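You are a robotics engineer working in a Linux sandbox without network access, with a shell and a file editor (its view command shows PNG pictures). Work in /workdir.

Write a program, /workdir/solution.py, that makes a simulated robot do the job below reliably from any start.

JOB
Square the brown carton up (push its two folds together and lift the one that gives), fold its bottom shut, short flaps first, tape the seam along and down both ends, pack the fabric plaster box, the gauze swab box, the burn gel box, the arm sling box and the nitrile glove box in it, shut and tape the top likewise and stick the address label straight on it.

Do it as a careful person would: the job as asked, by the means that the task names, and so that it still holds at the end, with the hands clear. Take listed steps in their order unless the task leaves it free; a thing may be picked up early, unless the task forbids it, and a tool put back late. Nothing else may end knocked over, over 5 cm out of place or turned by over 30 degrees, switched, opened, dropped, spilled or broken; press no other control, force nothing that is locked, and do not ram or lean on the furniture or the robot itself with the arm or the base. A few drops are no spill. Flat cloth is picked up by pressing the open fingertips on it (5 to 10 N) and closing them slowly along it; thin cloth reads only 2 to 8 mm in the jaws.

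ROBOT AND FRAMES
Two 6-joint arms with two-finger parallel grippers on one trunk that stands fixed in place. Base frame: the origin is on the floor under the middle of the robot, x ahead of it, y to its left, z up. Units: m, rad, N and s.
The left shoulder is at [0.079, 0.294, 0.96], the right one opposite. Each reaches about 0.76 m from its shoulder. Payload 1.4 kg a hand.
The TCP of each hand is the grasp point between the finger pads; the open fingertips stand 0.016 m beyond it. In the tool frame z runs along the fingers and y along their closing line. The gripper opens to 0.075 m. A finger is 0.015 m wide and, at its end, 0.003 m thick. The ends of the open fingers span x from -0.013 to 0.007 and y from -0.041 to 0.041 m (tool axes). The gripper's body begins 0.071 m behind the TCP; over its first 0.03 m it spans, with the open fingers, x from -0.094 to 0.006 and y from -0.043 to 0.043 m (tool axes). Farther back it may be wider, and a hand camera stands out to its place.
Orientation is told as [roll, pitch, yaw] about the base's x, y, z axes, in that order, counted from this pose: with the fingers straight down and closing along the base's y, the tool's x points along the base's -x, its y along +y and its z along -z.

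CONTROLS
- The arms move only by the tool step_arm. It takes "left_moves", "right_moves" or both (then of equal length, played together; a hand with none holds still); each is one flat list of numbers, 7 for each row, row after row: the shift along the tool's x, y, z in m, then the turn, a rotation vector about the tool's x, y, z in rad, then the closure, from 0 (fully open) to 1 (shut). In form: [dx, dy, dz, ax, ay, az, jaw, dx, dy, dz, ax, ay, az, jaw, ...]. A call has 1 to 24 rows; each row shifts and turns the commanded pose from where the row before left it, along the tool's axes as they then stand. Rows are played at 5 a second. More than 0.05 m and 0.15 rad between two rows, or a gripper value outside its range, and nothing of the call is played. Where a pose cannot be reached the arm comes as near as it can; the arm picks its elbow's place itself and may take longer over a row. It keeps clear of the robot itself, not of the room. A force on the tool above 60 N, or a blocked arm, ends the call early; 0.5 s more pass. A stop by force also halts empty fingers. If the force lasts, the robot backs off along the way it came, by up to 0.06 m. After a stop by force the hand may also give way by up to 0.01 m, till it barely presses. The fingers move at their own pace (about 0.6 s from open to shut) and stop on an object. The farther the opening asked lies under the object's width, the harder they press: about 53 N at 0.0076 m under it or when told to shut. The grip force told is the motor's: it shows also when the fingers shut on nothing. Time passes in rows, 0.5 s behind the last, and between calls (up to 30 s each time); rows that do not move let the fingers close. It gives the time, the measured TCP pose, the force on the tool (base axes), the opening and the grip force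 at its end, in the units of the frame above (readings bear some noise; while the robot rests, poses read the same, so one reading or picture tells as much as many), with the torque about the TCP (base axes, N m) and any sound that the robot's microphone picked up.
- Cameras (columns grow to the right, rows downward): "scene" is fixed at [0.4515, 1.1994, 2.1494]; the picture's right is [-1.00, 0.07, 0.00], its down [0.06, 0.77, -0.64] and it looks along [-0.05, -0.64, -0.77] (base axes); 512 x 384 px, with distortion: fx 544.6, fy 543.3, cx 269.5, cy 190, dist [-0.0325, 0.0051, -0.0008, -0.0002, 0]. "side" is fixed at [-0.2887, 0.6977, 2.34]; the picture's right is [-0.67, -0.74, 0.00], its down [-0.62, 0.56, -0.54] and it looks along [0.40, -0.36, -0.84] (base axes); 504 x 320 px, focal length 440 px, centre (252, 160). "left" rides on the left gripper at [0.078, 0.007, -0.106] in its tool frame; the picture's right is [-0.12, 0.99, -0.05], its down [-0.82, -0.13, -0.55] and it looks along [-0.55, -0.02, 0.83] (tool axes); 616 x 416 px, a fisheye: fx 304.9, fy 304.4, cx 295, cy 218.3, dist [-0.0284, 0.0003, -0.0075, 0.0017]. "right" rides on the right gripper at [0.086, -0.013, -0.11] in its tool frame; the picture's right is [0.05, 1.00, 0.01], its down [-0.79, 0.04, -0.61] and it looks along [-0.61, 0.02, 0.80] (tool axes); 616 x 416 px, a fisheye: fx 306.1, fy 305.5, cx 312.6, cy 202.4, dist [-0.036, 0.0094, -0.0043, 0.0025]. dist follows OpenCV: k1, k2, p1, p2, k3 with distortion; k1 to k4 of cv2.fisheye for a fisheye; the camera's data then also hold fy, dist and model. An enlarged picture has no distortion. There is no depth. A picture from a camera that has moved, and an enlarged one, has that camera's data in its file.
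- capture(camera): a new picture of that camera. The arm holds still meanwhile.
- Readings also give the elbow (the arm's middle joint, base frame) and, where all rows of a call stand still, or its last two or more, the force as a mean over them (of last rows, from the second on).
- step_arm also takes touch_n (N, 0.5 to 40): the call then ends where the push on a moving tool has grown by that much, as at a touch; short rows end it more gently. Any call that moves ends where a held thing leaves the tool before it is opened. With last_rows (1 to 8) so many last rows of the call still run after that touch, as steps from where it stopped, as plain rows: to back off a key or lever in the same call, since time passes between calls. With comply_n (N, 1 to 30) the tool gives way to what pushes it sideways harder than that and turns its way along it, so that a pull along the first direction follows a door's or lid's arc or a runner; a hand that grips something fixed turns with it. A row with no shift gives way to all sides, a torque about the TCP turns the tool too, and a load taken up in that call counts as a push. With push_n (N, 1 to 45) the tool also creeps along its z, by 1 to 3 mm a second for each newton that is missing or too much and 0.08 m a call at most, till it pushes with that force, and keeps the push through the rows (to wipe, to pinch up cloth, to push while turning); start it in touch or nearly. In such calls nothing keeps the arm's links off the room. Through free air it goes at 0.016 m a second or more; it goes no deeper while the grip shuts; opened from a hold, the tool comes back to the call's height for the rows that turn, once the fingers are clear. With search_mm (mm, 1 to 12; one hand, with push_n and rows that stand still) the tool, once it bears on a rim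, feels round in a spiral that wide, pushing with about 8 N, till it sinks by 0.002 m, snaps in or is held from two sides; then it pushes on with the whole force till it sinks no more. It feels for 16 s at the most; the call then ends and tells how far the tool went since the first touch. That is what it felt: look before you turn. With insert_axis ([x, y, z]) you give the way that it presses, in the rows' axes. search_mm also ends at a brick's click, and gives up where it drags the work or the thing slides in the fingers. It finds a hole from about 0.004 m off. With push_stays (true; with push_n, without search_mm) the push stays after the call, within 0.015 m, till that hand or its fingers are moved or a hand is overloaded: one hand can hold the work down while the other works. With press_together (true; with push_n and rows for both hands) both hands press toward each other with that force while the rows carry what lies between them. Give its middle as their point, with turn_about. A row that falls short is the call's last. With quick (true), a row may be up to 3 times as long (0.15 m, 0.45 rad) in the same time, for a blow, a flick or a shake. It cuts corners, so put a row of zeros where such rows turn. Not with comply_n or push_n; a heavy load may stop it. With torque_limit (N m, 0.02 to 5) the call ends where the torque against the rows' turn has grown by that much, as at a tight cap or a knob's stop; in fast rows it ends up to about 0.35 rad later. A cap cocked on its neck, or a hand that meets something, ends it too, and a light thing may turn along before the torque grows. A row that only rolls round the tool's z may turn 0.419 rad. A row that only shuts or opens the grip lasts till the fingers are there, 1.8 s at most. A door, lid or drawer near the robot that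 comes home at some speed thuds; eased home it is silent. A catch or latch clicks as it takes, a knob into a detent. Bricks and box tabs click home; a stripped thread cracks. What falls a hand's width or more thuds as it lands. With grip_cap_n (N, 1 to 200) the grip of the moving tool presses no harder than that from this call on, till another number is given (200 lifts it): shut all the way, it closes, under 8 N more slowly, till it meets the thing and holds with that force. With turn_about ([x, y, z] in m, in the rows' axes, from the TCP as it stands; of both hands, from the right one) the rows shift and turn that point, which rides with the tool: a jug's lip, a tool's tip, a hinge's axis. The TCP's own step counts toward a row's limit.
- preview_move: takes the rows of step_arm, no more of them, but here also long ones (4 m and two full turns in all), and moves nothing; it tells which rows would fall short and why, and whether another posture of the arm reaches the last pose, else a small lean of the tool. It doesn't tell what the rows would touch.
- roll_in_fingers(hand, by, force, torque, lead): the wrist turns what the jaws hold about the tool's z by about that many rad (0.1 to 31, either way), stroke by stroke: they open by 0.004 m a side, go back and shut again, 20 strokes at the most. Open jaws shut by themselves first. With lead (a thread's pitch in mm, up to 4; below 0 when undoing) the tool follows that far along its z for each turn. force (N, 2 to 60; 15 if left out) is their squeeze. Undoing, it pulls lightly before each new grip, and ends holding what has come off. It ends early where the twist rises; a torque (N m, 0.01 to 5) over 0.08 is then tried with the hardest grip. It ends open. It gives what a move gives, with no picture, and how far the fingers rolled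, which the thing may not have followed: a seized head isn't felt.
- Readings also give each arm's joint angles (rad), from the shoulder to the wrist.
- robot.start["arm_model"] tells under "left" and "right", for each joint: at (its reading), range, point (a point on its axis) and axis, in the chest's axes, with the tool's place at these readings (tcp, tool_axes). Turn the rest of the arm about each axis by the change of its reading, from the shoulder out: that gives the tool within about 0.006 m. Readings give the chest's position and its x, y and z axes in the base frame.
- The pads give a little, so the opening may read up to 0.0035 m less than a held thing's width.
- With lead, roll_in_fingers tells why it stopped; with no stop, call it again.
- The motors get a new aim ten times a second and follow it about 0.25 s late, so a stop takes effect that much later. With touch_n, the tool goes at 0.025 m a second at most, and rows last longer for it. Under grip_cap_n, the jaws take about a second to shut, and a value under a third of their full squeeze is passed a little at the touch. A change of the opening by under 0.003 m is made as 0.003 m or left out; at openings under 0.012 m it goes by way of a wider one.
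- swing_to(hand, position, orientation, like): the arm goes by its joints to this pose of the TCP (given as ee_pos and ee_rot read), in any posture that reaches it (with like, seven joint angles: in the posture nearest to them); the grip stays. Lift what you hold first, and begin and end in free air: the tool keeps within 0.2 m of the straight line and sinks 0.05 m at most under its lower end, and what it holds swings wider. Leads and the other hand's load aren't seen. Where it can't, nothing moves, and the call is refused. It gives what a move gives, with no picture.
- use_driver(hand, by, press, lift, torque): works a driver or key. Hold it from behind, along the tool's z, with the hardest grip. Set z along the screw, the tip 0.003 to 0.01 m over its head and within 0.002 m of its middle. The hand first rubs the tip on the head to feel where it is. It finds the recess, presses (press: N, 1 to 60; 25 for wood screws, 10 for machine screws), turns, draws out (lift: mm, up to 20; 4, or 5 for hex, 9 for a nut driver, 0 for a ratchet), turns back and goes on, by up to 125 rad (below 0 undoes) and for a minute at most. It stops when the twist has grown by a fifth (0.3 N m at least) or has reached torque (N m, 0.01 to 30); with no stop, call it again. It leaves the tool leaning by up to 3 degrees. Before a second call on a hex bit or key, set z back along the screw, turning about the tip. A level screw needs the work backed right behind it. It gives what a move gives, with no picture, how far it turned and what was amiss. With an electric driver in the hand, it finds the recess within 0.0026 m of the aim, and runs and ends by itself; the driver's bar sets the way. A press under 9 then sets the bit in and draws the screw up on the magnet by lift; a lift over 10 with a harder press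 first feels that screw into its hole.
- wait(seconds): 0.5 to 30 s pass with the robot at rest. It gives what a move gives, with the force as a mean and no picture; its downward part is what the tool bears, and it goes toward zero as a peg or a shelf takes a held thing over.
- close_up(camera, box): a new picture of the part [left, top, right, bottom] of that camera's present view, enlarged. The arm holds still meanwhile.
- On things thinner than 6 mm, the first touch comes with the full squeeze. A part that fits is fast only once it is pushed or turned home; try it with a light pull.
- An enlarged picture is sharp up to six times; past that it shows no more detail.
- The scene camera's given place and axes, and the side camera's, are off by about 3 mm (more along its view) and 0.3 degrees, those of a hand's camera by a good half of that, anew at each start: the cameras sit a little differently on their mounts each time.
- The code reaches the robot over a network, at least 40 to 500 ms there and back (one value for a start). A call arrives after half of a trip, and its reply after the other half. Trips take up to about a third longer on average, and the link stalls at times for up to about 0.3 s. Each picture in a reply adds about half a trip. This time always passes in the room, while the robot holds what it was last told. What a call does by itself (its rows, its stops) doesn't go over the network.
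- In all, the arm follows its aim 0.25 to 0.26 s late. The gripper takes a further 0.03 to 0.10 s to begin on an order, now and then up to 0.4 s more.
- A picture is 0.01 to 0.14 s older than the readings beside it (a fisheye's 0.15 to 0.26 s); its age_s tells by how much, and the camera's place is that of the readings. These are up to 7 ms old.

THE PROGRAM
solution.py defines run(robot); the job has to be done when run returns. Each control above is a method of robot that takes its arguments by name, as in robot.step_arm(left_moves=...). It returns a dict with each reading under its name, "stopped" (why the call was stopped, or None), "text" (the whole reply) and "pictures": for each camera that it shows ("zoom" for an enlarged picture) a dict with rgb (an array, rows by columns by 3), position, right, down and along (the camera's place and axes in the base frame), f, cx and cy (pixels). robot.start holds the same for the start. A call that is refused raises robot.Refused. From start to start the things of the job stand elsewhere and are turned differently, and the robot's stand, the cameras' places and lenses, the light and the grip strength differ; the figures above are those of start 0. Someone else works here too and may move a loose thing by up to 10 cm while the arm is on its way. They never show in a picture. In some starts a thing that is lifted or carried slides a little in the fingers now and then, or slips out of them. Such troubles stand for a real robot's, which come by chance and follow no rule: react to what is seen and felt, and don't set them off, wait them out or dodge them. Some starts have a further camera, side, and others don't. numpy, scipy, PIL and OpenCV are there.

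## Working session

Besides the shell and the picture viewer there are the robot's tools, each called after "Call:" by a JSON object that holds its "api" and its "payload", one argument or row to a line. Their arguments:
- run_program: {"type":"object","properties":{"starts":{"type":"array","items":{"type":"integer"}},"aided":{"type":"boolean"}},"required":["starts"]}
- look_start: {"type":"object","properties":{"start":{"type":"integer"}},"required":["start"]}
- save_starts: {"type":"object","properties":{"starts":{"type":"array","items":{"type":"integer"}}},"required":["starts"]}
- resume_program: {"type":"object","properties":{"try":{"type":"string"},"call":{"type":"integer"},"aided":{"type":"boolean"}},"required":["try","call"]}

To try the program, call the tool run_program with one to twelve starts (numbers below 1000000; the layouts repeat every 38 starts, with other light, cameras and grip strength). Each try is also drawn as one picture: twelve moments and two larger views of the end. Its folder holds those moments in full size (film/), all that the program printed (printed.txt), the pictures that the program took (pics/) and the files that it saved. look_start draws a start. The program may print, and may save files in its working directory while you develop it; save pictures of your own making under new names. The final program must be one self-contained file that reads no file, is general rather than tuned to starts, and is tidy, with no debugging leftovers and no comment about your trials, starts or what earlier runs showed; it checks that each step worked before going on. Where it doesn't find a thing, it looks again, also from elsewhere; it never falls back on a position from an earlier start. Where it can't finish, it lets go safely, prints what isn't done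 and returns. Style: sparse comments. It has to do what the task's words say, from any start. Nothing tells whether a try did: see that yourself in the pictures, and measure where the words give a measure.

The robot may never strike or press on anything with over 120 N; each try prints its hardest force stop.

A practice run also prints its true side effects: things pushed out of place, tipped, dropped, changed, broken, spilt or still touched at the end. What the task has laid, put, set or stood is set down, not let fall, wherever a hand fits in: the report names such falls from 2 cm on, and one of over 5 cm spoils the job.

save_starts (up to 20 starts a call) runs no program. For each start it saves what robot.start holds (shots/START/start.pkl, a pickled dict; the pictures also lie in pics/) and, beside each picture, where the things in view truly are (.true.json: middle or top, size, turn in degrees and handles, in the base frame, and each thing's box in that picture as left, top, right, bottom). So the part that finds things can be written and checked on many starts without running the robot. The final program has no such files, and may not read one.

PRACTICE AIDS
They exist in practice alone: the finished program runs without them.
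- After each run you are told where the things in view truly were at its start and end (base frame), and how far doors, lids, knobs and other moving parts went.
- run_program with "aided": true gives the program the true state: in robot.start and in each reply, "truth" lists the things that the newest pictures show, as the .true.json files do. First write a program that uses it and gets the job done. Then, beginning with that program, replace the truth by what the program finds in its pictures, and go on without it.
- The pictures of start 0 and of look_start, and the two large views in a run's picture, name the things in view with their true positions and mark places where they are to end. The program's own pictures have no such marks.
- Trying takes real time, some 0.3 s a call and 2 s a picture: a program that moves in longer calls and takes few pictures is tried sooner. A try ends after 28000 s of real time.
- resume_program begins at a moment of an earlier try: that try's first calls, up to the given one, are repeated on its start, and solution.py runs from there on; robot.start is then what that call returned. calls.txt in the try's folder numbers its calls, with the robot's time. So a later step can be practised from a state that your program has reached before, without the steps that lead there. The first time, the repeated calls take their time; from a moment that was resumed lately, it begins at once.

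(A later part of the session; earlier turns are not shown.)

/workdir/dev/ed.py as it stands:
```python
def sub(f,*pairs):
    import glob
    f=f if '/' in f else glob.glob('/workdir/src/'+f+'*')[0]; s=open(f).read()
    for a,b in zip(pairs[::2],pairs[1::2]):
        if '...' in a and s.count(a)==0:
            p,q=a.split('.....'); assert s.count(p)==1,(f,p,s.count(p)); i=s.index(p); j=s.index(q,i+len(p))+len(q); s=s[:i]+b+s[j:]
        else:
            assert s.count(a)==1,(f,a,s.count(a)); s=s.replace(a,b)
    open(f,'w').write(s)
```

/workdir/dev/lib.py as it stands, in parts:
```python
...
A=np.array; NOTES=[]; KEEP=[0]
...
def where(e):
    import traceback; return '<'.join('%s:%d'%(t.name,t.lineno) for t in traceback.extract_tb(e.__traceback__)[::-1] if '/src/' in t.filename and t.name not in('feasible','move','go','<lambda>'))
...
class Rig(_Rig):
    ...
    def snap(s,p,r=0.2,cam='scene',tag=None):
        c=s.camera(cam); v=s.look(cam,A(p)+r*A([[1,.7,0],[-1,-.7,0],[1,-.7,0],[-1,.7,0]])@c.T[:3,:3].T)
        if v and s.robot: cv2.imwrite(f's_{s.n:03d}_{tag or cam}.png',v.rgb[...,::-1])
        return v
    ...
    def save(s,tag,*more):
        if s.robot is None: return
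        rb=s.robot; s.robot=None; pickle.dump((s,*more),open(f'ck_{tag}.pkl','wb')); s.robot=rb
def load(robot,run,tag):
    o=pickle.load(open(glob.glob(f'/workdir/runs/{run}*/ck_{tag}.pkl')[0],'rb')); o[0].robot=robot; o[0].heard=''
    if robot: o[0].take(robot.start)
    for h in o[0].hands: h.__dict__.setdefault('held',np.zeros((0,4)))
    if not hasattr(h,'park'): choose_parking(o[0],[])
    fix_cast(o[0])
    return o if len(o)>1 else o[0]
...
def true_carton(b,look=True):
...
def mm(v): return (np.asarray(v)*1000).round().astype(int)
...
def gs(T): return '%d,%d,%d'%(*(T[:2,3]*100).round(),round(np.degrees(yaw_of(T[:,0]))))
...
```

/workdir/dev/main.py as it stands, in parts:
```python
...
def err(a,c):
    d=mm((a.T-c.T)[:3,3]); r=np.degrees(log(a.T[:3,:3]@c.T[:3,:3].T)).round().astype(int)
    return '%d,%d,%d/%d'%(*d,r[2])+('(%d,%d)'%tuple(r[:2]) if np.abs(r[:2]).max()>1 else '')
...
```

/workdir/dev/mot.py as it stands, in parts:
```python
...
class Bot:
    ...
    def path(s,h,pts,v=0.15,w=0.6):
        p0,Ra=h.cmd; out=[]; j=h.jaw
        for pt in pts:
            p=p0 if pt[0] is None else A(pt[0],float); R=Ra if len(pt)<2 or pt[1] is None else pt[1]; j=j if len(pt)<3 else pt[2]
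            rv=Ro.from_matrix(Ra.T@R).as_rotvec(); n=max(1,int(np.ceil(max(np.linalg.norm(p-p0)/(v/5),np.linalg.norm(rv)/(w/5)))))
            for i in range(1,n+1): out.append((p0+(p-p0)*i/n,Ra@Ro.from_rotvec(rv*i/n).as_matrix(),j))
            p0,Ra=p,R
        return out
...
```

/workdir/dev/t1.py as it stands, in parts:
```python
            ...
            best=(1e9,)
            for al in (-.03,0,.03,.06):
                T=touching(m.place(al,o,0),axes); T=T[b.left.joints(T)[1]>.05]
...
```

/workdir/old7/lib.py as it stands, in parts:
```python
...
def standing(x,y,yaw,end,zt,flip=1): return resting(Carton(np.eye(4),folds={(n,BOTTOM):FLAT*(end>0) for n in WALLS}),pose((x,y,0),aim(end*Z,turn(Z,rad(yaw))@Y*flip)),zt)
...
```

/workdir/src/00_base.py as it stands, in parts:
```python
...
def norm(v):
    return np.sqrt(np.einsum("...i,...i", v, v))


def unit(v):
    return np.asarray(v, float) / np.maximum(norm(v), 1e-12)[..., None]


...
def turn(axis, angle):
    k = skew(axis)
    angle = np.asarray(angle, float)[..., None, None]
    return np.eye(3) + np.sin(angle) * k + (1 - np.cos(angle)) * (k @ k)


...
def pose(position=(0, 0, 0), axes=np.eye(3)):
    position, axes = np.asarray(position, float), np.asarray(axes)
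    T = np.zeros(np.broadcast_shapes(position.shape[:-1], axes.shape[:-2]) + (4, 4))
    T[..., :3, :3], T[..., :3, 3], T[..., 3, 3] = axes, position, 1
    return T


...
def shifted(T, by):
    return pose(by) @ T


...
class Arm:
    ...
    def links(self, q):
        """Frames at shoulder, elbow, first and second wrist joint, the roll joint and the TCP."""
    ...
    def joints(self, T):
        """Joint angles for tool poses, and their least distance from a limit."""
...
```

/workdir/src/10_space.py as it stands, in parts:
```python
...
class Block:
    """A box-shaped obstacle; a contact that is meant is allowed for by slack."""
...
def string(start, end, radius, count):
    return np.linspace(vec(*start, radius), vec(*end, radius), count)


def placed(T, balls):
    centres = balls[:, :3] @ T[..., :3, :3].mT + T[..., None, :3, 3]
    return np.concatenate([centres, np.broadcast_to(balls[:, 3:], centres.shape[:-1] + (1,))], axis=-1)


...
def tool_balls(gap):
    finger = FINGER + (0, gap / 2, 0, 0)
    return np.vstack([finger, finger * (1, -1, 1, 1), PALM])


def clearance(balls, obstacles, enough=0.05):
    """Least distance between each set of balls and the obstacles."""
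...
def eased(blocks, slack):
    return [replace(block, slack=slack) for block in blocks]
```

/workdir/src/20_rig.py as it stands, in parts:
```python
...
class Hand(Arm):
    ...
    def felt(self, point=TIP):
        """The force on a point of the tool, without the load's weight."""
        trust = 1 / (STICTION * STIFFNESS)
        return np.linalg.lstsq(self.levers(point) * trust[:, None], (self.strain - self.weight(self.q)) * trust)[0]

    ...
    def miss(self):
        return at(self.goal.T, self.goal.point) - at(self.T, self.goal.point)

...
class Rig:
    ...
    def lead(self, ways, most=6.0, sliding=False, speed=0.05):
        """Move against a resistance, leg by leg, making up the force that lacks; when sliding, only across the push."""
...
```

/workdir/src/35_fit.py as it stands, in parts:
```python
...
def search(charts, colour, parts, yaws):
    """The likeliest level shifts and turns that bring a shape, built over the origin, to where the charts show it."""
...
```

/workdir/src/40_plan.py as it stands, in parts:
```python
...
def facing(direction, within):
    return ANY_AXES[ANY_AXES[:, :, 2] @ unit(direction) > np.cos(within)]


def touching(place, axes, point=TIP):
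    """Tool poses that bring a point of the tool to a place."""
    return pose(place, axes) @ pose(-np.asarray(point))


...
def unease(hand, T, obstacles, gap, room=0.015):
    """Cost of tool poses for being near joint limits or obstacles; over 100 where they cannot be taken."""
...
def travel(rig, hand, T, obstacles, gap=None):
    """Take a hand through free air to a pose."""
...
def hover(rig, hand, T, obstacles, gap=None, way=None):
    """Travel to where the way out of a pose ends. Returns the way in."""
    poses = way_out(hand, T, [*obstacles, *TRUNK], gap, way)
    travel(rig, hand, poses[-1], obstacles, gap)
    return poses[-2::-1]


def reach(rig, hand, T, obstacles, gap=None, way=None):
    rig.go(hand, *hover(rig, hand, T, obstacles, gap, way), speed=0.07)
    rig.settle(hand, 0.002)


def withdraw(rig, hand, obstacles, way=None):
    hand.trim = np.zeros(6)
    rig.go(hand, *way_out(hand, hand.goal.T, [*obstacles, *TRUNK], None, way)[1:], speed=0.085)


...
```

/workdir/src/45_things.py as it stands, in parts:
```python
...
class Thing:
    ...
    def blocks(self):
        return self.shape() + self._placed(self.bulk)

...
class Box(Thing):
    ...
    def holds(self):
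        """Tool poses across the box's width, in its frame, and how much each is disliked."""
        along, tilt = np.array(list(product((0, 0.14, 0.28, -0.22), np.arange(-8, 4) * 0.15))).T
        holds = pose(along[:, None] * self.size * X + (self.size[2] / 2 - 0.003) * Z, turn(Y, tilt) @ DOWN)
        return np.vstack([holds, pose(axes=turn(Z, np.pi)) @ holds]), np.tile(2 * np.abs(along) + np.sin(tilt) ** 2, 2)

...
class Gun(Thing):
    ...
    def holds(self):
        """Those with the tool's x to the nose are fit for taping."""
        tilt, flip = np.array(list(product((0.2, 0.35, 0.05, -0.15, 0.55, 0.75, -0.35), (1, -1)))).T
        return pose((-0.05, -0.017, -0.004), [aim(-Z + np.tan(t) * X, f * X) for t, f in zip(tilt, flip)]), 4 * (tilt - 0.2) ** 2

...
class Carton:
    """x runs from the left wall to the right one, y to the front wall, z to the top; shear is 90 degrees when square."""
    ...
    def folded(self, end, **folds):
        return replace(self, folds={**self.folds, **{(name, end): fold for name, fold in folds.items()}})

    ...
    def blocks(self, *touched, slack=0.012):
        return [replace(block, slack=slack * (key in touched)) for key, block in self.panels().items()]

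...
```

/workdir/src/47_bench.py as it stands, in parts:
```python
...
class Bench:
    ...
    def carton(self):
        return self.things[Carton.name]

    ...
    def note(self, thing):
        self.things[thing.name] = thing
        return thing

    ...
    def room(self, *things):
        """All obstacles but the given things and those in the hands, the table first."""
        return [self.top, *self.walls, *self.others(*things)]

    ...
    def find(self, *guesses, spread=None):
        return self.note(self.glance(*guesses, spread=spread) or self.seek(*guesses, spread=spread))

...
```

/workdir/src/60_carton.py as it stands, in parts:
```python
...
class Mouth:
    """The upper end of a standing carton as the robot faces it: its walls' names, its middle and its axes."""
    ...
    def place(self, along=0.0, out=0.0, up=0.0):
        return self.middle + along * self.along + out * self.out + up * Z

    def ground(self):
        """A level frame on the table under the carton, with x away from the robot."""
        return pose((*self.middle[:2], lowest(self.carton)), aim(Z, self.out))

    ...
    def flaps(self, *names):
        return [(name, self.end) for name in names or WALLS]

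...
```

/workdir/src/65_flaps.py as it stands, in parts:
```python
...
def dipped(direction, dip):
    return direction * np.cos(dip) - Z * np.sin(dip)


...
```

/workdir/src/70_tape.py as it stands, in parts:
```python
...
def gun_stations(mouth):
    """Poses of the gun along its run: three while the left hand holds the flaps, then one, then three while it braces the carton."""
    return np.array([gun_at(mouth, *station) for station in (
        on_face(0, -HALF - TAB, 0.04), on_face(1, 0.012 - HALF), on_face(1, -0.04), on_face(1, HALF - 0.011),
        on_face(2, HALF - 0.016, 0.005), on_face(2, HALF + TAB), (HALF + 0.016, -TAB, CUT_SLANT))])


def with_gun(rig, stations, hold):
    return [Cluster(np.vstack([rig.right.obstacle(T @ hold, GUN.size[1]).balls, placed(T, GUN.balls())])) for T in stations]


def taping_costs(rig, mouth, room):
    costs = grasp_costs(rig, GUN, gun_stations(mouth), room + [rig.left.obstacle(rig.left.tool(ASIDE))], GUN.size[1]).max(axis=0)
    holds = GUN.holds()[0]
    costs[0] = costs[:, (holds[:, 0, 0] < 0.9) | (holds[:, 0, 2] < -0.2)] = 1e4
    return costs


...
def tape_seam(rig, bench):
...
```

Call:
{"api": "run_program", "payload": {
  "starts": [71],
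  "aided": true
}}

```text
start 71: the program ran to its end; ended at 221 s after 1402 calls; force stops 0; side effects: none; picture: runs/090_start71/film.png
truly, at the start (base frame, m): brown carton middle [0.418, -0.03, 0.749], turned -96.0 degrees; fabric plaster box middle [0.413, 0.238, 0.76], turned 52.0 degrees; brown carton inside top [0.374, -0.025, 0.826], turned -96.0 degrees; gauze swab box middle [0.488, -0.535, 0.766], turned -67.0 degrees; burn gel box middle [0.501, 0.316, 0.762], turned 159.0 degrees; arm sling box middle [0.512, 0.19, 0.762], turned -2.0 degrees; nitrile glove box middle [0.262, -0.494, 0.763], turned 91.0 degrees; address label middle [0.638, 0.149, 0.822], turned -68.0 degrees; red tape gun middle [0.407, -0.371, 0.776], turned -9.0 degrees; brown carton right bottom flap middle [0.315, -0.205, 0.752], turned to -0.0 degrees (shut 90.0, open 0.0); brown carton right wall middle [0.4, -0.214, 0.752], turned to 2.0 degrees (shut 90.0, open 0.0); brown carton back bottom flap middle [0.315, -0.17, 0.758], turned to 0.0 degrees (shut 90.0, open 0.0); brown carton back wall middle [0.403, -0.179, 0.758], turned to 178.0 degrees (shut 90.0, open 0.0); brown carton back top flap middle [0.492, -0.188, 0.758], turned to 0.0 degrees (shut 90.0, open 0.0)
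truly, at the end (base frame, m): brown carton middle [0.418, -0.03, 0.749], turned -96.0 degrees; fabric plaster box middle [0.413, 0.238, 0.76], turned 52.0 degrees; brown carton inside top [0.374, -0.025, 0.826], turned -96.0 degrees; gauze swab box middle [0.488, -0.535, 0.766], turned -67.0 degrees; burn gel box middle [0.501, 0.316, 0.762], turned 159.0 degrees; arm sling box middle [0.512, 0.19, 0.762], turned -2.0 degrees; nitrile glove box middle [0.262, -0.494, 0.763], turned 91.0 degrees; address label middle [0.638, 0.149, 0.822], turned -68.0 degrees; red tape gun middle [0.407, -0.371, 0.776], turned -9.0 degrees; brown carton right top flap middle [0.484, -0.222, 0.752], turned to -0.0 degrees (shut 90.0, open 0.0); carton leaflet middle [0.7, -0.173, 0.88], turned -105.0 degrees; brown carton back top flap middle [0.492, -0.188, 0.758], turned to 0.0 degrees (shut 90.0, open 0.0); brown carton back wall middle [0.403, -0.179, 0.758], turned to 178.0 degrees (shut 90.0, open 0.0); brown carton back bottom flap middle [0.315, -0.17, 0.758], turned to 0.0 degrees (shut 90.0, open 0.0); brown carton front top flap middle [0.507, -0.038, 0.749], turned to 0.0 degrees (shut 90.0, open 0.0); brown carton left top flap middle [0.506, -0.003, 0.756], turned to 0.0 degrees (shut 90.0, open 0.0)
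truly, parts that move: brown carton right bottom flap turns from 90 (shut) to 0 (open) degrees: -0 at the start, -0 to -0 on the way, -0 at the end; brown carton right wall turns from 90 (shut) to 0 (open) degrees: 2 at the start, 2 to 2 on the way, 2 at the end; brown carton back bottom flap turns from 90 (shut) to 0 (open) degrees: 0 at the start, 0 to 0 on the way, 0 at the end; brown carton back wall turns from 90 (shut) to 0 (open) degrees: 178 at the start, 178 to 178 on the way, 178 at the end; brown carton back top flap turns from 90 (shut) to 0 (open) degrees: 0 at the start, 0 to 0 on the way, 0 at the end; brown carton front top flap turns from 90 (shut) to 0 (open) degrees: 0 at the start, 0 to 0 on the way, 0 at the end; brown carton right top flap turns from 90 (shut) to 0 (open) degrees: -0 at the start, -0 to -0 on the way, -0 at the end; brown carton left top flap turns from 90 (shut) to 0 (open) degrees: 0 at the start, 0 to 0 on the way, 0 at the end
1400
```

```bash
cd /workdir && cat > dev/t_limbs.py <<'E'
from lib import *
import re,collections
S=[]
for run in ('088_start71','090_start71'):
    out,L,R=pickle.load(open('/workdir/runs/%s/probe.pkl'%run,'rb'))
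    for QL,QR,r in out:
        m=re.search(r'left hand[^(]*\(row (\d+): the arm would meet the other',r)
        if 'right hand' in r: continue
        if m and int(m[1])>=7: k=int(m[1]); S+=[(QL[k],QR[k],1),(QL[k-1],QR[k-1],-1)]
        elif 'every' in r: S+=[(QL[k],QR[k],-1) for k in (18,24)]
qL,qR,y=map(A,zip(*S)); print(len(y),(y>0).sum())
FL,FR=(np.stack(h.links(q),1) for h,q in ((L,qL),(R,qR)))
tool=tool_balls(.075); keep=(tool[:,3]>.009)|(np.arange(95)%3==0); names=A(['fing']*72+['palm']*15+['motor']*3+['stick']*4+['cam'])[keep]; tool=tool[keep]; tool=tool[names!='motor']; names=list(names[names!='motor'])
caps=[('upper',0,(0,0,.09,.048),(0,0,.21,.048),3),('elbowU',0,(0,-.02,.264,.05),(0,.02,.264,.05),2),('elbowF',1,(-.06,-.02,.0,.04),(-.06,.02,.0,.04),2),('fore',1,(-.055,0,.06,.042),(-.06,0,.245,.042),5),
 ('j5',2,(-.04,0,.074,.036),(-.075,0,.074,.036),2),('j4',2,(-.055,0,.03,.036),(-.02,0,.0,.03),2),('motor',5,(-.044,0,-.11,.036),(-.044,0,-.18,.036),3)]
P0=A([c[2:4] for c in caps],float).reshape(-1,4); link=[5]*len(tool); W=[]
for i,c in enumerate(caps):
    for s in np.linspace(0,1,c[4]): w=np.zeros(len(P0)); w[2*i:2*i+2]=1-s,s; W.append(w); link.append(c[1]); names.append(c[0])
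W=np.vstack([np.zeros((len(tool),len(P0))),W]); link=A(link); names=A(names); base=np.vstack([tool,np.zeros((len(W)-len(tool),4))])
n=np.arange(len(y))
def ev(P):
    B=base+W@P; a,c=((F[:,link,:3,:3]@B[:,:3,None])[...,0]+F[:,link,:3,3] for F in (FL,FR))
    ij=A([(cdist(u,v)-B[:,3:]-B[:,3]).argmin() for u,v in zip(a,c)]); i,j=ij//len(B),ij%len(B); u=a[n,i]-c[n,j]; d=norm(u)-B[i,3]-B[j,3]; u=unit(u)
    J=W[i][:,:,None]*np.c_[np.einsum('nij,ni->nj',FL[n,link[i],:3,:3],u),-np.ones(len(n))][:,None]+W[j][:,:,None]*np.c_[-np.einsum('nij,ni->nj',FR[n,link[j],:3,:3],u),-np.ones(len(n))][:,None]
    return d,J.reshape(len(n),-1),i,j
P=P0.copy()
for it in range(30):
    d,J,i,j=ev(P); r=d+.002*y; w=(r*y>0)*np.where(y>0,3,1)/(1+np.abs(r)/.01); lam=.6
    P-=.6*np.linalg.solve(J.T*w@J+(lam+2)*np.eye(P.size),J.T@(w*r)+lam*(P-P0).ravel()).reshape(P.shape)
for k,c in enumerate(caps): print(c[0],mm(P[2*k]),mm(P[2*k+1]))
for nm in dict.fromkeys(names):
    s=((names[i]==nm)|(names[j]==nm))&(y>0)
    if s.sum()>3: print(nm,s.sum(),mm(np.percentile(d[s],(3,50,90,98,100))),end='; ')
E
time dev/py t_limbs.py
```

```text
4574 1970
Traceback (most recent call last):
  File "/workdir/dev/t_limbs.py", line 28, in <module>
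    d,J,i,j=ev(P); r=d+.002*y; w=(r*y>0)*np.where(y>0,3,1)/(1+np.abs(r)/.01); lam=.6
  File "/workdir/dev/t_limbs.py", line 22, in ev
    B=base+W@P; a,c=((F[:,link,:3,:3]@B[:,:3,None])[...,0]+F[:,link,:3,3] for F in (FL,FR))
  File "/workdir/dev/t_limbs.py", line 22, in <genexpr>
    B=base+W@P; a,c=((F[:,link,:3,:3]@B[:,:3,None])[...,0]+F[:,link,:3,3] for F in (FL,FR))
ValueError: operands could not be broadcast together with shapes (4574,79,3) (79,4574,3) 
real	0m0.764s
user	0m0.684s
sys	0m0.052s
```

```bash
cd /workdir && sed -i 's/(F\[:,link,:3,:3\]@B\[:,:3,None\])\[...,0\]+F\[:,link,:3,3\]/(F[:,link][...,:3,:3]@B[:,:3,None])[...,0]+F[:,link][...,:3,3]/' dev/t_limbs.py && time dev/py t_limbs.py
```

```text
4574 1970
upper [-2  9 98 39] [ -2  -1 216  49]
elbowU [ -2 -19 261  44] [  1  14 264  51]
elbowF [-55 -28  22  60] [-59  31  13  49]
fore [-61   8  62  33] [-59  -1 246  48]
j5 [-39  -2  72  29] [-71   1  77  31]
j4 [-68   0  46  29] [-19   0   0  29]
motor [ -47  -13 -122   10] [ -47    0 -173   33]
fing 1092 [-20  -4   1   4  12]; palm 284 [-25 -12  -3   2  16]; stick 39 [-25 -15  -4   1   4]; cam 199 [-28 -15  -4   4   7]; upper 125 [-14  -4   0   2   4]; elbowU 77 [-8 -3  0  1  1]; elbowF 283 [-15  -4   1   3   5]; fore 912 [-16  -4   1   5  16]; j5 547 [-17  -4   1   4   6]; j4 139 [-15  -4   0   3   5]; motor 119 [-17 
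real	0m6.008s
user	0m5.574s
sys	0m0.350s
```

```bash
cd /workdir && cat > /tmp/e.py <<'E'
import sys; sys.path.insert(0,'/workdir/dev')
from ed import sub
sub('10','LIMBS = (string((0, 0, 0.1), (0, 0, UPPER), 0.062, 4), string((-0.055, 0, 0.03), (-0.06, 0, 0.24), 0.052, 5),',
 '''LIMBS = (string((0, 0, 0.09), (0, 0, UPPER), 0.05, 4),
         np.vstack([string((-0.057, -0.028, 0.018), (-0.057, 0.028, 0.018), 0.058, 2),
                    np.linspace((-0.06, 0, 0.09, 0.041), (-0.06, 0, 0.246, 0.051), 5)]),''')
E
python3 /tmp/e.py; sed -i 's/for al in (-.03,0,.03,.06)/for al in (0,.03,.06,.085)/' dev/t1.py; dev/py t1.py | sed 's/-0\./-./g; s/ z\[/[/g'
```

```text
38 -1 44,0,45 0.1 0:- | 2:- | 4:1.8 a8[-.4 -.8 -.5] | 6:1.1 a8[-.4 -.8 -.5] | 5:1.6 a8[-.5 -.8 -.2] | 6:1.3 a8[-.5 -.8 -.2]
38 1 46,-1,45 0.1 0:- | 2:1.7 a6[-.6 -.7 -.5] | 4:0.4 a6[-.6 -.7 -.5] | 6:0.1 a8[-.4 -.8 -.5] | 5:0.2 a8[-.5 -.8 -.2] | 6:0.1 a8[-.4 -.9 -.2]
43 -1 36,3,50 105.7 0:- | 2:- | 4:3.0 a8[-.5 -.8 -.5] | 6:2.1 a8[-.3 -.8 -.5] | 5:3.8 a8[-.6 -.8 -.2] | 6:2.7 a8[-.8 -.5 -.2]
43 1 41,-8,30 0.2 0:- | 2:- | 4:1.3 a8[-.4 -.8 -.5] | 6:0.4 a8[-.4 -.8 -.5] | 5:1.9 a8[-.5 -.9 -.2] | 6:1.4 a8[-.5 -.9 -.2]
45 -1 44,-9,40 0.1 0:- | 2:2.4 a6[-.7 -.6 -.5] | 4:0.2 a6[-.5 -.7 -.5] | 6:0.1 a8[-.4 -.7 -.6] | 5:0.2 a8[-.5 -.8 -.2] | 6:0.1 a8[-.4 -.9 -.2]
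45 1 43,-14,25 0.2 0:- | 2:2.6 a6[-.5 -.7 -.5] | 4:0.8 a8[-.5 -.7 -.5] | 6:0.2 a8[-.5 -.7 -.5] | 5:0.4 a8[-.5 -.8 -.2] | 6:0.3 a8[-.5 -.8 -.2]
57 -1 35,-8,35 3.2 0:- | 2:3.0 a6[-.6 -.6 -.5] | 4:0.8 a6[-.5 -.8 -.5] | 6:0.1 a6[-.5 -.8 -.5] | 5:0.2 a8[-.5 -.9 -.2] | 6:0.1 a8[-.3 -.9 -.2]
57 1 38,-17,15 0.3 0:- | 2:- | 4:1.4 a8[-.4 -.8 -.5] | 6:0.8 a8[-.4 -.8 -.5] | 5:1.3 a8[-.6 -.8 -.2] | 6:1.0 a8[-.6 -.8 -.2]
60 -1 40,-13,25 0.2 0:- | 2:- | 4:2.5 a8[-.5 -.7 -.5] | 6:1.6 a8[-.3 -.8 -.5] | 5:2.3 a8[-.6 -.8 -.2] | 6:1.8 a8[-.6 -.8 -.2]
60 1 40,-16,20 0.2 0:- | 2:- | 4:1.1 a8[-.5 -.8 -.5] | 6:0.2 a8[-.5 -.8 -.5] | 5:0.5 a8[-.5 -.8 -.2] | 6:0.3 a8[-.4 -.9 -.2]
71 -1 41,-9,35 0.2 0:- | 2:3.3 a6[-.4 -.4 -.8] | 4:0.8 a6[-.5 -.8 -.5] | 6:0.1 a8[-.5 -.8 -.5] | 5:0.5 a8[-.6 -.7 -.2] | 6:0.4 a8[-.6 -.7 -.2]
71 1 41,-11,25 0.2 0:- | 2:- | 4:1.8 a8[-.5 -.7 -.5] | 6:0.3 a8[-.3 -.8 -.5] | 5:1.6 a8[-.5 -.8 -.2] | 6:1.2 a8[-.5 -.8 -.2]
```

```bash
cd /workdir && cat > dev/t2.py <<'E'
from lib import *
for st in (38,43,45,57,60,71):
    b,w,lay=load(None,'087_start%d'%st,'0')
    for end in (-1,1):
        m=Mouth(standing(Carton(pose()).folded(BOTTOM, **dict.fromkeys(WALLS, FLAT * (end == TOP))), lay.taping[end], end)); m=Mouth(m.folded(FLAT,FLAT,FLAT))
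        c=taping_costs(b,m,lay.fixed)[1]; hold=GUN.holds()[0][c.argmin()]
        obs=lay.fixed+TRUNK+with_gun(b,gun_stations(m)[3:],hold)+m.carton.blocks(*m.flaps(),*WALLS,slack=.025)
        out=[]
        for dips in ((.1,.25),(.45,.65,.85)):
          for o in (.02,.035,.05):
            C=list(product((0,.02,.04,.06,.08),np.arange(0,1.5,.1),dips))
            T=A([touching(m.place(al,o),aim(dipped(turn(Z,-be)@-m.along,dip),-Z),(.007,0,.016)) for al,be,dip in C])
            cost=unease(b.left,T,obs,.05,.025); k=cost.argmin()
            out.append('%d:'%(o*1000)+('%.1f %s'%(cost[k],A(C[k])) if cost[k]<100 else '-'))
        print(st,end,gs(m.ground()),' | '.join(out))
E
dev/py t2.py | sed 's/0\././g; s/  */ /g'; dev/who 087_start38 353 362 | cut -c1-120
```

```text
38 -1 44,0,45 20:- | 35:- | 50:3.2 [.06 .6 .1 ] | 20:- | 35:- | 50:-
38 1 46,-1,45 20:4.0 [. .7 .25] | 35:2.9 [. .6 .25] | 50:1.8 [.02 .6 .25] | 20:3.2 [. .7 .45] | 35:2.0 [. .6 .45] | 50:1.2 [. .5 .45]
43 -1 36,3,50 20:- | 35:- | 50:- | 20:- | 35:- | 50:-
43 1 41,-8,30 20:- | 35:- | 50:4.9 [.08 .7 .1 ] | 20:- | 35:- | 50:-
45 -1 44,-9,40 20:3.9 [. .7 .25] | 35:2.3 [.02 .8 .25] | 50:1.3 [.02 .7 .25] | 20:3.3 [. .7 .45] | 35:2.0 [. .6 .45] | 50:1.0 [. .5 .45]
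45 1 43,-14,25 20:- | 35:- | 50:2.3 [.04 .7 .25] | 20:- | 35:- | 50:3.5 [.04 .7 .45]
57 -1 35,-8,35 20:- | 35:4.0 [.02 .7 .25] | 50:2.0 [.06 .8 .25] | 20:- | 35:3.7 [. .5 .45] | 50:2.2 [.02 .6 .45]
57 1 38,-17,15 20:- | 35:- | 50:5.5 [.08 .7 .1 ] | 20:- | 35:- | 50:-
60 -1 40,-13,25 20:- | 35:- | 50:4.7 [.08 .7 .1 ] | 20:- | 35:- | 50:-
60 1 40,-16,20 20:- | 35:- | 50:2.9 [.06 .7 .1 ] | 20:- | 35:- | 50:-
71 -1 41,-9,35 20:- | 35:3.7 [.02 .7 .25] | 50:2.0 [.06 .8 .25] | 20:- | 35:- | 50:2.3 [.02 .6 .45]
71 1 41,-11,25 20:- | 35:- | 50:3.7 [.06 .6 .1 ] | 20:- | 35:- | 50:-
354 hover:78 r[565 -128 1058] g21.8 F[0.6 0.5 0.4] e[-2 -1 -1]
355 press:84 rip r[565 -129 1060] g21.8 F[4.3 -3.4 1.3] e[-7 2 -2]
356 press:84 r[566 -131 1065] g21.8 F[4.7 -2.6 -0.3] e[-1 2 2]
357 press:84 rip r[566 -132 1069] g21.8 F[4.9 -2.2 -1. ] e[0 1 4]
358 press:84 r[566 -132 1075] g21.8 F[4.3 -2.9 -0.3] e[2 1 4]
359 press:84 r[566 -132 1082] g21.8 F[4.3 -2.9 -0.5] e[1 1 2]
360 press:84 rip r[566 -132 1089] g21.8 F[4.2 -3. -0.5] e[1 1 1]
361 press:84 r[565 -132 1096] g21.8 F[4.1 -3.1 -0.3] e[1 1 1]
362 press:84 r[566 -132 1100] g21.8 F[3.6 -3.7 -0. ] e[1 1 -1]
```

```bash
cd /workdir && cat > solution.py <<'E'
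import os,sys
for k in ("OMP_NUM_THREADS","OPENBLAS_NUM_THREADS"): os.environ[k]="1"
sys.path.insert(0,"/workdir/dev")
from main import *
class Stop(Exception): pass
def stop(b,w):
    s=sys._getframe(1).f_locals['strip']
    s.hover(s.on(1, HALF - 0.011, lift=0.004), s.aim(HALF + 0.008, 0.016, LAST_SLANT), s.aim(HALF + 0.017, 0.006, LAST_SLANT), s.on(2, HALF + 0.01, lift=0.004))
    b.save('brace',w,s); print('saved',b.n); raise Stop
lib.brace=stop
def run(robot):
    b,w,lay=load(robot,"087_start38","8")
    try: tape_seam(b,w)
    except Stop: pass
E
```

```text
(no output)
```

Call:
{"api": "resume_program", "payload": {
  "try": "087_start38",
  "call": 322,
  "aided": true
}}

```text
start 38: the program ran to its end; ended at 726 s after 78 calls; force stops 0; side effects: rc gun is still touched; picture: runs/091_start38/film.png
truly, at the start (base frame, m): brown carton middle [0.415, 0.091, 0.74], turned -69.0 degrees; fabric plaster box middle [0.446, 0.379, 0.75], turned -99.0 degrees; brown carton inside top [0.373, 0.074, 0.817], turned -69.0 degrees; gauze swab box middle [0.354, 0.388, 0.756], turned 35.0 degrees; burn gel box middle [0.478, -0.474, 0.752], turned 118.0 degrees; arm sling box middle [0.714, -0.366, 0.752], turned 98.0 degrees; nitrile glove box middle [0.36, 0.313, 0.753], turned -158.0 degrees; address label middle [0.546, 0.411, 0.813], turned -58.0 degrees; brown carton left bottom flap middle [0.323, 0.093, 0.747], turned to 0.0 degrees (shut 90.0, open 0.0); brown carton left wall middle [0.402, 0.124, 0.747], turned to 2.0 degrees (shut 90.0, open 0.0); brown carton left top flap middle [0.481, 0.155, 0.747], turned to 0.0 degrees (shut 90.0, open 0.0); brown carton front bottom flap middle [0.332, 0.059, 0.74], turned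 to 0.0 degrees (shut 90.0, open 0.0); brown carton front top flap middle [0.498, 0.123, 0.74], turned to 0.0 degrees (shut 90.0, open 0.0); brown carton right bottom flap middle [0.403, -0.112, 0.741], turned to -0.0 degrees (shut 90.0, open 0.0); label feeder middle [0.576, 0.43, 0.775], turned -58.0 degrees; red tape gun middle [0.559, -0.209, 0.767], turned -37.0 degrees
truly, at the end (base frame, m): brown carton middle [0.499, 0.047, 0.864], turned 136.0 degrees; fabric plaster box middle [0.446, 0.379, 0.75], turned -99.0 degrees; brown carton inside top [0.446, -0.008, 0.909], turned 136.0 degrees; gauze swab box middle [0.354, 0.388, 0.756], turned 35.0 degrees; burn gel box middle [0.478, -0.474, 0.752], turned 118.0 degrees; arm sling box middle [0.731, -0.3, 0.752], turned 99.0 degrees; nitrile glove box middle [0.36, 0.313, 0.753], turned -158.0 degrees; address label middle [0.546, 0.411, 0.813], turned -58.0 degrees; red tape gun middle [0.294, 0.142, 1.035], turned -45.0 degrees; brown carton right bottom flap middle [0.39, 0.045, 0.911], turned to 90.0 degrees (shut 90.0, open 0.0); brown carton right wall middle [0.363, 0.072, 0.864], turned to 87.5 degrees (shut 90.0, open 0.0); brown carton back bottom flap middle [0.414, -0.031, 0.915], turned to 90.3 degrees (shut 90.0, open 0.0); brown carton front bottom flap middle [0.473, 0.02, 0.915], turned to 90.3 degrees (shut 90.0, open 0.0); brown carton right top flap middle [0.363, 0.072, 0.779], turned to -0.0 degrees (shut 90.0, open 0.0); brown carton back wall middle [0.388, -0.059, 0.864], turned to 92.5 degrees (shut 90.0, open 0.0); brown carton left bottom flap middle [0.498, -0.056, 0.911], turned to 90.0 degrees (shut 90.0, open 0.0)
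truly, parts that move: brown carton left bottom flap turns from 90 (shut) to 0 (open) degrees: 0 at the start, 0 to 132 on the way, 90 at the end; brown carton left wall turns from 90 (shut) to 0 (open) degrees: 2 at the start, 2 to 135 on the way, 87.5 at the end; brown carton left top flap turns from 90 (shut) to 0 (open) degrees: 0 at the start, 0 to 0 on the way, 0 at the end; brown carton front bottom flap turns from 90 (shut) to 0 (open) degrees: 0 at the start, 0 to 90.3 on the way, 90.3 at the end; brown carton front top flap turns from 90 (shut) to 0 (open) degrees: 0 at the start, -0.2 to 1.3 on the way, -0 at the end; brown carton right bottom flap turns from 90 (shut) to 0 (open) degrees: -0 at the start, -0 to 139.5 on the way, 90 at the end; brown carton back bottom flap turns from 90 (shut) to 0 (open) degrees: 0 at the start, -13 to 90.3 on the way, 90.3 at the end; brown carton back wall turns from 90 (shut) to 0 (open) degrees: 178 at the start, 45 to 178 on the way, 92.5 at the end
saved 400
```

```bash
cd /workdir && cat > solution.py <<'E'
import os,sys
for k in ("OMP_NUM_THREADS","OPENBLAS_NUM_THREADS"): os.environ[k]="1"
sys.path.insert(0,"/workdir/dev")
from main import *
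def run(robot):
    b,w,s=load(robot,"091_start38","brace"); L=b.left
    for name,al,o,N in (('down',.06,.05,14),('level',.085,.05,14),('steep',.085,.04,28),('down',.06,.05,22),('steep',.085,.06,28)):
        m=Mouth(w.carton); top=Block(pose(m.place(0,0,-.05),aim(Z,m.along)),(2*HALF,2*HALF_WIDTH,.1))
        obs=w.room(Carton)+TRUNK+with_gun(b,gun_stations(m)[4:5],b.right.hold)+eased([top],.025)
        gap=.05*(name=='down')
        axes={'down':A([aim(dipped(turn(Z,-be)@-m.along,dip),-Z) for be,dip in product(np.arange(0,1.5,.1),(.1,.2))]),'level':LEVEL_AXES,'steep':facing(-Z,1.2)}[name]
        T=touching(m.place(al,o,0),axes); T=T[L.joints(T)[1]>.05]
        T=shifted(T,-clearance(placed(T,tool_balls(gap))[:,np.r_[:12,36:48]],[top])[:,None]*Z); T=T[clearance(placed(T,tool_balls(gap)),[top])>-.001]
        cost=unease(L,T,obs,gap,.025); T=T[cost.argmin()]
        reach(b,L,shifted(T,.01*Z),w.room(),gap,way=Z+m.out)
        b.lead({L:[Aim(T,gap,-f*Z) for f in np.linspace(0,N,4)[1:]]},4,True)
        s.mouth=m=Mouth(w.find(w.carton)); s.off=np.zeros(3); s.hover(s.on(2, HALF + 0.012, lift=0.004))
        c0=true_carton(b); txt=''
        for f in np.arange(2,11,.75):
            b.go(b.right,s.on(2,HALF+.012,f),speed=.03); e=b.right.miss@m.along
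            if f==2: e0=e
            txt+=' %.1f:%d'%(b.right.felt(s.roller)@m.along,(e-e0)*1000)
            if e-e0>.007: break
        c=true_carton(b); print(name,al,o,N,'cost %.1f'%cost.min(),T[:3,2].round(2),L.felt().round(1),txt,err(c,c0))
        b.snap(m.place(),.2)
        s.hover(s.on(2, HALF + 0.012, lift=0.008)); b.go(L,T); b.go(L,shifted(T,.015*Z+.01*m.out)); w.find(w.carton)
E
```

```text
(no output)
```

Call:
{"api": "resume_program", "payload": {
  "try": "091_start38",
  "call": 400,
  "aided": true
}}

```text
start 38: the program crashed; ended at 919 s after 151 calls; force stops 0; side effects: rc carton front bottom is still touched; rc gun is still touched; picture: runs/092_start38/film.png
truly, at the start (base frame, m): brown carton middle [0.415, 0.091, 0.74], turned -69.0 degrees; fabric plaster box middle [0.446, 0.379, 0.75], turned -99.0 degrees; brown carton inside top [0.373, 0.074, 0.817], turned -69.0 degrees; gauze swab box middle [0.354, 0.388, 0.756], turned 35.0 degrees; burn gel box middle [0.478, -0.474, 0.752], turned 118.0 degrees; arm sling box middle [0.714, -0.366, 0.752], turned 98.0 degrees; nitrile glove box middle [0.36, 0.313, 0.753], turned -158.0 degrees; address label middle [0.546, 0.411, 0.813], turned -58.0 degrees; brown carton left bottom flap middle [0.323, 0.093, 0.747], turned to 0.0 degrees (shut 90.0, open 0.0); brown carton left wall middle [0.402, 0.124, 0.747], turned to 2.0 degrees (shut 90.0, open 0.0); brown carton left top flap middle [0.481, 0.155, 0.747], turned to 0.0 degrees (shut 90.0, open 0.0); brown carton front bottom flap middle [0.332, 0.059, 0.74], turned to 0.0 degrees (shut 90.0, open 0.0); brown carton front top flap middle [0.498, 0.123, 0.74], turned to 0.0 degrees (shut 90.0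, open 0.0); brown carton right bottom flap middle [0.403, -0.112, 0.741], turned to -0.0 degrees (shut 90.0, open 0.0); label feeder middle [0.576, 0.43, 0.775], turned -58.0 degrees; red tape gun middle [0.559, -0.209, 0.767], turned -37.0 degrees
truly, at the end (base frame, m): brown carton middle [0.561, 0.056, 0.864], turned 145.0 degrees; fabric plaster box middle [0.446, 0.379, 0.75], turned -99.0 degrees; gauze swab box middle [0.354, 0.388, 0.756], turned 35.0 degrees; burn gel box middle [0.478, -0.474, 0.752], turned 118.0 degrees; arm sling box middle [0.731, -0.3, 0.752], turned 99.0 degrees; nitrile glove box middle [0.36, 0.313, 0.753], turned -158.0 degrees; address label middle [0.546, 0.411, 0.813], turned -58.0 degrees; brown carton right bottom flap middle [0.453, 0.036, 0.911], turned to 90.0 degrees (shut 90.0, open 0.0); red tape gun middle [0.321, 0.166, 1.025], turned -39.0 degrees; brown carton right wall middle [0.423, 0.059, 0.864], turned to 87.5 degrees (shut 90.0, open 0.0); brown carton front bottom flap middle [0.539, 0.024, 0.915], turned to 90.3 degrees (shut 90.0, open 0.0); brown carton back bottom flap middle [0.489, -0.035, 0.915], turned to 90.0 degrees (shut 90.0, open 0.0); brown carton right top flap middle [0.423, 0.06, 0.779], turned to -0.0 degrees (shut 90.0, open 0.0); brown carton left bottom flap middle [0.575, -0.047, 0.911], turned to 90.0 degrees (shut 90.0, open 0.0); brown carton front top flap middle [0.561, 0.056, 0.775], turned to -0.1 degrees (shut 90.0, open 0.0); brown carton left top flap middle [0.605, -0.07, 0.779], turned to 0.0 degrees (shut 90.0, open 0.0)
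truly, parts that move: brown carton left bottom flap turns from 90 (shut) to 0 (open) degrees: 0 at the start, 0 to 90 on the way, 90 at the end; brown carton left wall turns from 90 (shut) to 0 (open) degrees: 2 at the start, 2 to 87.5 on the way, 87.5 at the end; brown carton left top flap turns from 90 (shut) to 0 (open) degrees: 0 at the start, 0 to 0 on the way, 0 at the end; brown carton front bottom flap turns from 90 (shut) to 0 (open) degrees: 0 at the start, 0 to 90.3 on the way, 90.3 at the end; brown carton front top flap turns from 90 (shut) to 0 (open) degrees: 0 at the start, -0.1 to 0.2 on the way, -0.1 at the end; brown carton right bottom flap turns from 90 (shut) to 0 (open) degrees: -0 at the start, -0 to 90.1 on the way, 90 at the end; brown carton back wall turns from 90 (shut) to 0 (open) degrees: 92.6 at the start, 92.5 to 92.6 on the way, 92.5 at the end; brown carton back bottom flap turns from 90 (shut) to 0 (open) degrees: 52.4 at the start, 52.4 to 90.3 on the way, 90 at the end
down 0.06 0.05 14 cost 1.6 [ 0.1  -0.98 -0.2 ] [-0.2  0.  14.7]  1.6:0 1.6:3 1.8:8 9,-5,0/2
level 0.085 0.05 14 cost 0.2 [ 0.36 -0.92 -0.18] [ 1.1 -0.5 14.8]  1.8:0 2.1:1 2.6:1 2.4:7 20,7,0/9
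steep 0.085 0.04 28 cost 0.1 [ 0.28 -0.85 -0.45] [ 1.7 -1.1 28.7]  1.1:0 1.9:0 2.4:-1 3.2:-1 3.7:-2 4.2:0 4.7:4 5.2:6 4.8:10 20,5,0/3
down 0.06 0.05 22 cost 0.3 [ 0.13 -0.97 -0.2 ] [ 2.3  0.1 21.5]  4.5:0 4.3:5 5.0:4 5.8:4 6.5:4 7.2:3 5.1:22 25,-11,0/6
Traceback (most recent call last):
  File "solution.py", line 16, in run
    b.lead({L:[Aim(T,gap,-f*Z) for f in np.linspace(0,N,4)[1:]]},4,True)
    ~~~~~~^^^^^^^^^^^^^^^^^^^^^^^^^^^^^^^^^^^^^^^^^^^^^^^^^^^^^^^^^^^^^^
  File "/workdir/src/20_rig.py", line 215, in lead
    self.move({hand: [replace(goal, push=goal.push + extra[hand])] for hand, goal in zip(ways, aims)}, speed)
    ~~~~~~~~~^^^^^^^^^^^^^^^^^^^^^^^^^^^^^^^^^^^^^^^^^^^^^^^^^^^^^^^^^^^^^^^^^^^^^^^^^^^^^^^^^^^^^^^^^^^^^^^^
  File "/workdir/dev/lib.py", line 57, in move
    try: super().move(ways,*a_,**k); s.ideal()
         ~~~~~~~~~~~~^^^^^^^^^^^^^^
  File "/workdir/src/20_rig.py", line 197, in move
    raise Failed("a move was stopped: %s" % stopped)
lib.Failed: a move was stopped: a pose was out of reach
```

```bash
cd /workdir && cat > solution.py <<'E'
import os,sys
for k in ("OMP_NUM_THREADS","OPENBLAS_NUM_THREADS"): os.environ[k]="1"
sys.path.insert(0,"/workdir/dev")
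from main import *
def run(robot):
    b,w,s=load(robot,"091_start38","brace"); L=b.left
    withdraw(b,b.right,w.room(),way=Z); travel(b,b.right,shifted(w.gun.T,.15*Z)@b.right.hold,w.room())
    c=true_carton(b); home=c.T[:3,3].copy()
    for gap,side in product((0,.05),('cam','back','side')):
        txt=''
        for lean in (0,20,32,42,55,75)[(side!='cam'):]:
            m=Mouth(w.note(c)); top=Block(pose(m.place(0,0,-.05),aim(Z,m.along)),(2*HALF,2*HALF_WIDTH,.1))
            R={'cam':turn(Y,-rad(lean)),'back':turn(Y,rad(lean)),'side':turn(X,rad(lean))}[side]
            axes=turn(Z,np.arange(0,6.28,.1))@DOWN@R
            T=touching(m.place(.05,.03,0),axes,TIP+(side=='side')*gap/2*Y); T=T[L.joints(T)[1]>.05]
            if not len(T): continue
            T=shifted(T,-clearance(placed(T,tool_balls(gap))[:,np.r_[:12,36:48]],[top])[:,None]*Z); T=T[clearance(placed(T,tool_balls(gap)),[top])>-.001]
            if not len(T): continue
            cost=unease(L,T,w.room(Carton)+TRUNK,gap,.025); T=T[cost.argmin()]
            if cost.min()>100: continue
            try: reach(b,L,shifted(T,.01*Z),w.room(),gap,way=Z)
            except Failed: continue
            d=m.along*(1 if (home-c.T[:3,3])@m.along>-.02 else -1)
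            b.go(L,T,Aim(T,gap,-12*Z),Aim(shifted(T,.025*d),gap,-12*Z),speed=.03); F=L.felt(); e=L.miss@d
            b.go(L,L.T,shifted(L.T,.02*Z)); c0,c=c,true_carton(b)
            txt+=' | %d: mv%d e%d F%.1f/%.0f'%(lean,(c.T-c0.T)[:3,3]@d*1000,e*1000,-F@d,F[2])
        print(gap,side,txt)
E
```

```text
(no output)
```

Call:
{"api": "resume_program", "payload": {
  "try": "091_start38",
  "call": 400,
  "aided": true
}}

```text
start 38: the program ran to its end; ended at 1158 s after 210 calls; force stops 0; side effects: rc gun is still touched; picture: runs/093_start38/film.png
truly, at the start (base frame, m): brown carton middle [0.415, 0.091, 0.74], turned -69.0 degrees; fabric plaster box middle [0.446, 0.379, 0.75], turned -99.0 degrees; brown carton inside top [0.373, 0.074, 0.817], turned -69.0 degrees; gauze swab box middle [0.354, 0.388, 0.756], turned 35.0 degrees; burn gel box middle [0.478, -0.474, 0.752], turned 118.0 degrees; arm sling box middle [0.714, -0.366, 0.752], turned 98.0 degrees; nitrile glove box middle [0.36, 0.313, 0.753], turned -158.0 degrees; address label middle [0.546, 0.411, 0.813], turned -58.0 degrees; brown carton left bottom flap middle [0.323, 0.093, 0.747], turned to 0.0 degrees (shut 90.0, open 0.0); brown carton left wall middle [0.402, 0.124, 0.747], turned to 2.0 degrees (shut 90.0, open 0.0); brown carton left top flap middle [0.481, 0.155, 0.747], turned to 0.0 degrees (shut 90.0, open 0.0); brown carton front bottom flap middle [0.332, 0.059, 0.74], turned to 0.0 degrees (shut 90.0, open 0.0); brown carton front top flap middle [0.498, 0.123, 0.74], turned to 0.0 degrees (shut 90.0, open 0.0); brown carton right bottom flap middle [0.403, -0.112, 0.741], turned to -0.0 degrees (shut 90.0, open 0.0); label feeder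 middle [0.576, 0.43, 0.775], turned -58.0 degrees; red tape gun middle [0.559, -0.209, 0.767], turned -37.0 degrees
truly, at the end (base frame, m): brown carton middle [0.5, 0.056, 0.864], turned 134.0 degrees; fabric plaster box middle [0.446, 0.379, 0.75], turned -99.0 degrees; brown carton inside top [0.445, 0.003, 0.909], turned 134.0 degrees; gauze swab box middle [0.354, 0.388, 0.756], turned 35.0 degrees; burn gel box middle [0.478, -0.474, 0.752], turned 118.0 degrees; arm sling box middle [0.731, -0.3, 0.752], turned 99.0 degrees; nitrile glove box middle [0.36, 0.313, 0.753], turned -158.0 degrees; address label middle [0.546, 0.411, 0.813], turned -58.0 degrees; brown carton right bottom flap middle [0.39, 0.057, 0.911], turned to 90.0 degrees (shut 90.0, open 0.0); brown carton front bottom flap middle [0.473, 0.03, 0.915], turned to 90.3 degrees (shut 90.0, open 0.0); red tape gun middle [0.59, -0.331, 0.918], turned 75.0 degrees; brown carton back bottom flap middle [0.413, -0.02, 0.915], turned to 90.0 degrees (shut 90.0, open 0.0); brown carton right wall middle [0.365, 0.085, 0.864], turned to 87.4 degrees (shut 90.0, open 0.0); brown carton left bottom flap middle [0.495, -0.047, 0.911], turned to 90.0 degrees (shut 90.0, open 0.0); brown carton back wall middle [0.386, -0.046, 0.864], turned to 92.6 degrees (shut 90.0, open 0.0); brown carton left wall middle [0.521, -0.075, 0.864], turned to 87.4 degrees (shut 90.0, open 0.0)
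truly, parts that move: brown carton left bottom flap turns from 90 (shut) to 0 (open) degrees: 0 at the start, 0 to 90 on the way, 90 at the end; brown carton left wall turns from 90 (shut) to 0 (open) degrees: 2 at the start, 2 to 87.5 on the way, 87.4 at the end; brown carton left top flap turns from 90 (shut) to 0 (open) degrees: 0 at the start, 0 to 0 on the way, 0 at the end; brown carton front bottom flap turns from 90 (shut) to 0 (open) degrees: 0 at the start, 0 to 90.3 on the way, 90.3 at the end; brown carton front top flap turns from 90 (shut) to 0 (open) degrees: 0 at the start, 0 to 0.7 on the way, 0 at the end; brown carton right bottom flap turns from 90 (shut) to 0 (open) degrees: -0 at the start, -0 to 90 on the way, 90 at the end; brown carton right wall turns from 90 (shut) to 0 (open) degrees: 87.5 at the start, 87.4 to 87.5 on the way, 87.4 at the end; brown carton back bottom flap turns from 90 (shut) to 0 (open) degrees: 90.3 at the start, 90 to 90.3 on the way, 90 at the end
0 cam  | 0: mv11 e14 F1.1/12 | 20: mv17 e6 F1.5/9 | 32: mv22 e0 F0.8/14 | 42: mv18 e7 F1.9/11 | 55: mv0 e-5 F-2.3/11 | 75: mv0 e-4 F-0.3/13
0 back  | 20: mv15 e6 F1.2/14 | 32: mv13 e13 F1.7/12 | 42: mv18 e4 F1.2/14
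0 side  | 20: mv13 e12 F1.5/11 | 32: mv16 e10 F1.4/12 | 42: mv21 e0 F1.1/15 | 55: mv22 e4 F1.4/12
0.05 cam  | 0: mv19 e3 F0.2/12 | 20: mv17 e9 F1.5/10 | 32: mv18 e2 F0.9/13 | 42: mv18 e8 F2.0/11 | 55: mv0 e-5 F-2.1/12 | 75: mv0 e-4 F-1.6/12
0.05 back  | 20: mv19 e3 F0.7/14 | 32: mv21 e4 F0.6/13 | 42: mv20 e1 F1.3/13
0.05 side  | 20: mv16 e10 F1.2/12 | 32: mv15 e7 F1.8/14 | 42: mv16 e9 F0.8/13 | 55: mv24 e0 F1.7/14
```

```bash
cd /workdir
cat > dev/t2.py <<'E'
from lib import *
for st in (38,43,45,57,60,71):
    b,w,lay=load(None,'087_start%d'%st,'0')
    for end in (-1,1):
        m=Mouth(standing(Carton(pose()).folded(BOTTOM, **dict.fromkeys(WALLS, FLAT * (end == TOP))), lay.taping[end], end)); m=Mouth(m.folded(FLAT,FLAT,FLAT))
        c=taping_costs(b,m,lay.fixed)[1]; hold=GUN.holds()[0][c.argmin()]
        obs=lay.fixed+TRUNK+with_gun(b,gun_stations(m)[3:],hold)+m.carton.blocks(*m.flaps(),*WALLS,slack=.025)
        out=[]
        for fam in (0,1):
          axes=(turn(Z,np.arange(0,6.28,.1))[:,None]@DOWN@(turn(X,rad(A([-60,-45,45,60]))) if fam==0 else turn(Y,rad(A([-38,-20,0,20,38]))))).reshape(-1,3,3)
          for o in (.02,.035,.05):
            T=np.vstack([touching(m.place(al,o,.002),axes) for al in (0,.03,.06,.085)])
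            cost=unease(b.left,T,obs,.05*fam,.025); k=cost.argmin()
            out.append('%d:'%(o*1000)+('%.1f a%d %s'%(cost[k],k//len(axes)*3,(T[k,:3,2]@np.c_[m.out,m.along,Z]).round(1)) if cost[k]<100 else '-'))
        print(st,end,gs(m.ground()),' | '.join(out))
E
dev/py t2.py | sed 's/0\././g; s/  */ /g'
```

```text
38 -1 44,0,45 20:- | 35:- | 50:- | 20:- | 35:- | 50:3.6 a9 [-.4 -.4 -.8]
38 1 46,-1,45 20:- | 35:2.5 a9 [-.6 -.6 -.5] | 50:2.2 a9 [-.5 -.7 -.5] | 20:- | 35:4.7 a3 [-.4 -.4 -.8] | 50:2.3 a9 [-.5 -.4 -.8]
43 -1 36,3,50 20:- | 35:- | 50:- | 20:- | 35:- | 50:-
43 1 41,-8,30 20:- | 35:- | 50:- | 20:- | 35:- | 50:4.0 a9 [-.4 -.5 -.8]
45 -1 44,-9,40 20:3.2 a9 [-.7 -.6 -.5] | 35:1.9 a9 [-.7 -.6 -.5] | 50:.4 a9 [-.6 -.6 -.5] | 20:- | 35:- | 50:1.9 a6 [-.5 -.4 -.8]
45 1 43,-14,25 20:- | 35:- | 50:- | 20:- | 35:- | 50:3.1 a9 [-.4 -.4 -.8]
57 -1 35,-8,35 20:- | 35:- | 50:2.4 a9 [-.6 -.7 -.5] | 20:- | 35:- | 50:2.8 a9 [-.5 -.4 -.8]
57 1 38,-17,15 20:- | 35:- | 50:- | 20:- | 35:- | 50:-
60 -1 40,-13,25 20:- | 35:- | 50:- | 20:- | 35:- | 50:-
60 1 40,-16,20 20:- | 35:- | 50:- | 20:- | 35:- | 50:3.8 a9 [-.4 -.5 -.8]
71 -1 41,-9,35 20:- | 35:- | 50:2.9 a9 [-.6 -.7 -.5] | 20:- | 35:- | 50:3.5 a9 [-.4 -.4 -.8]
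71 1 41,-11,25 20:- | 35:- | 50:- | 20:- | 35:- | 50:3.9 a9 [-.4 -.5 -.8]
```

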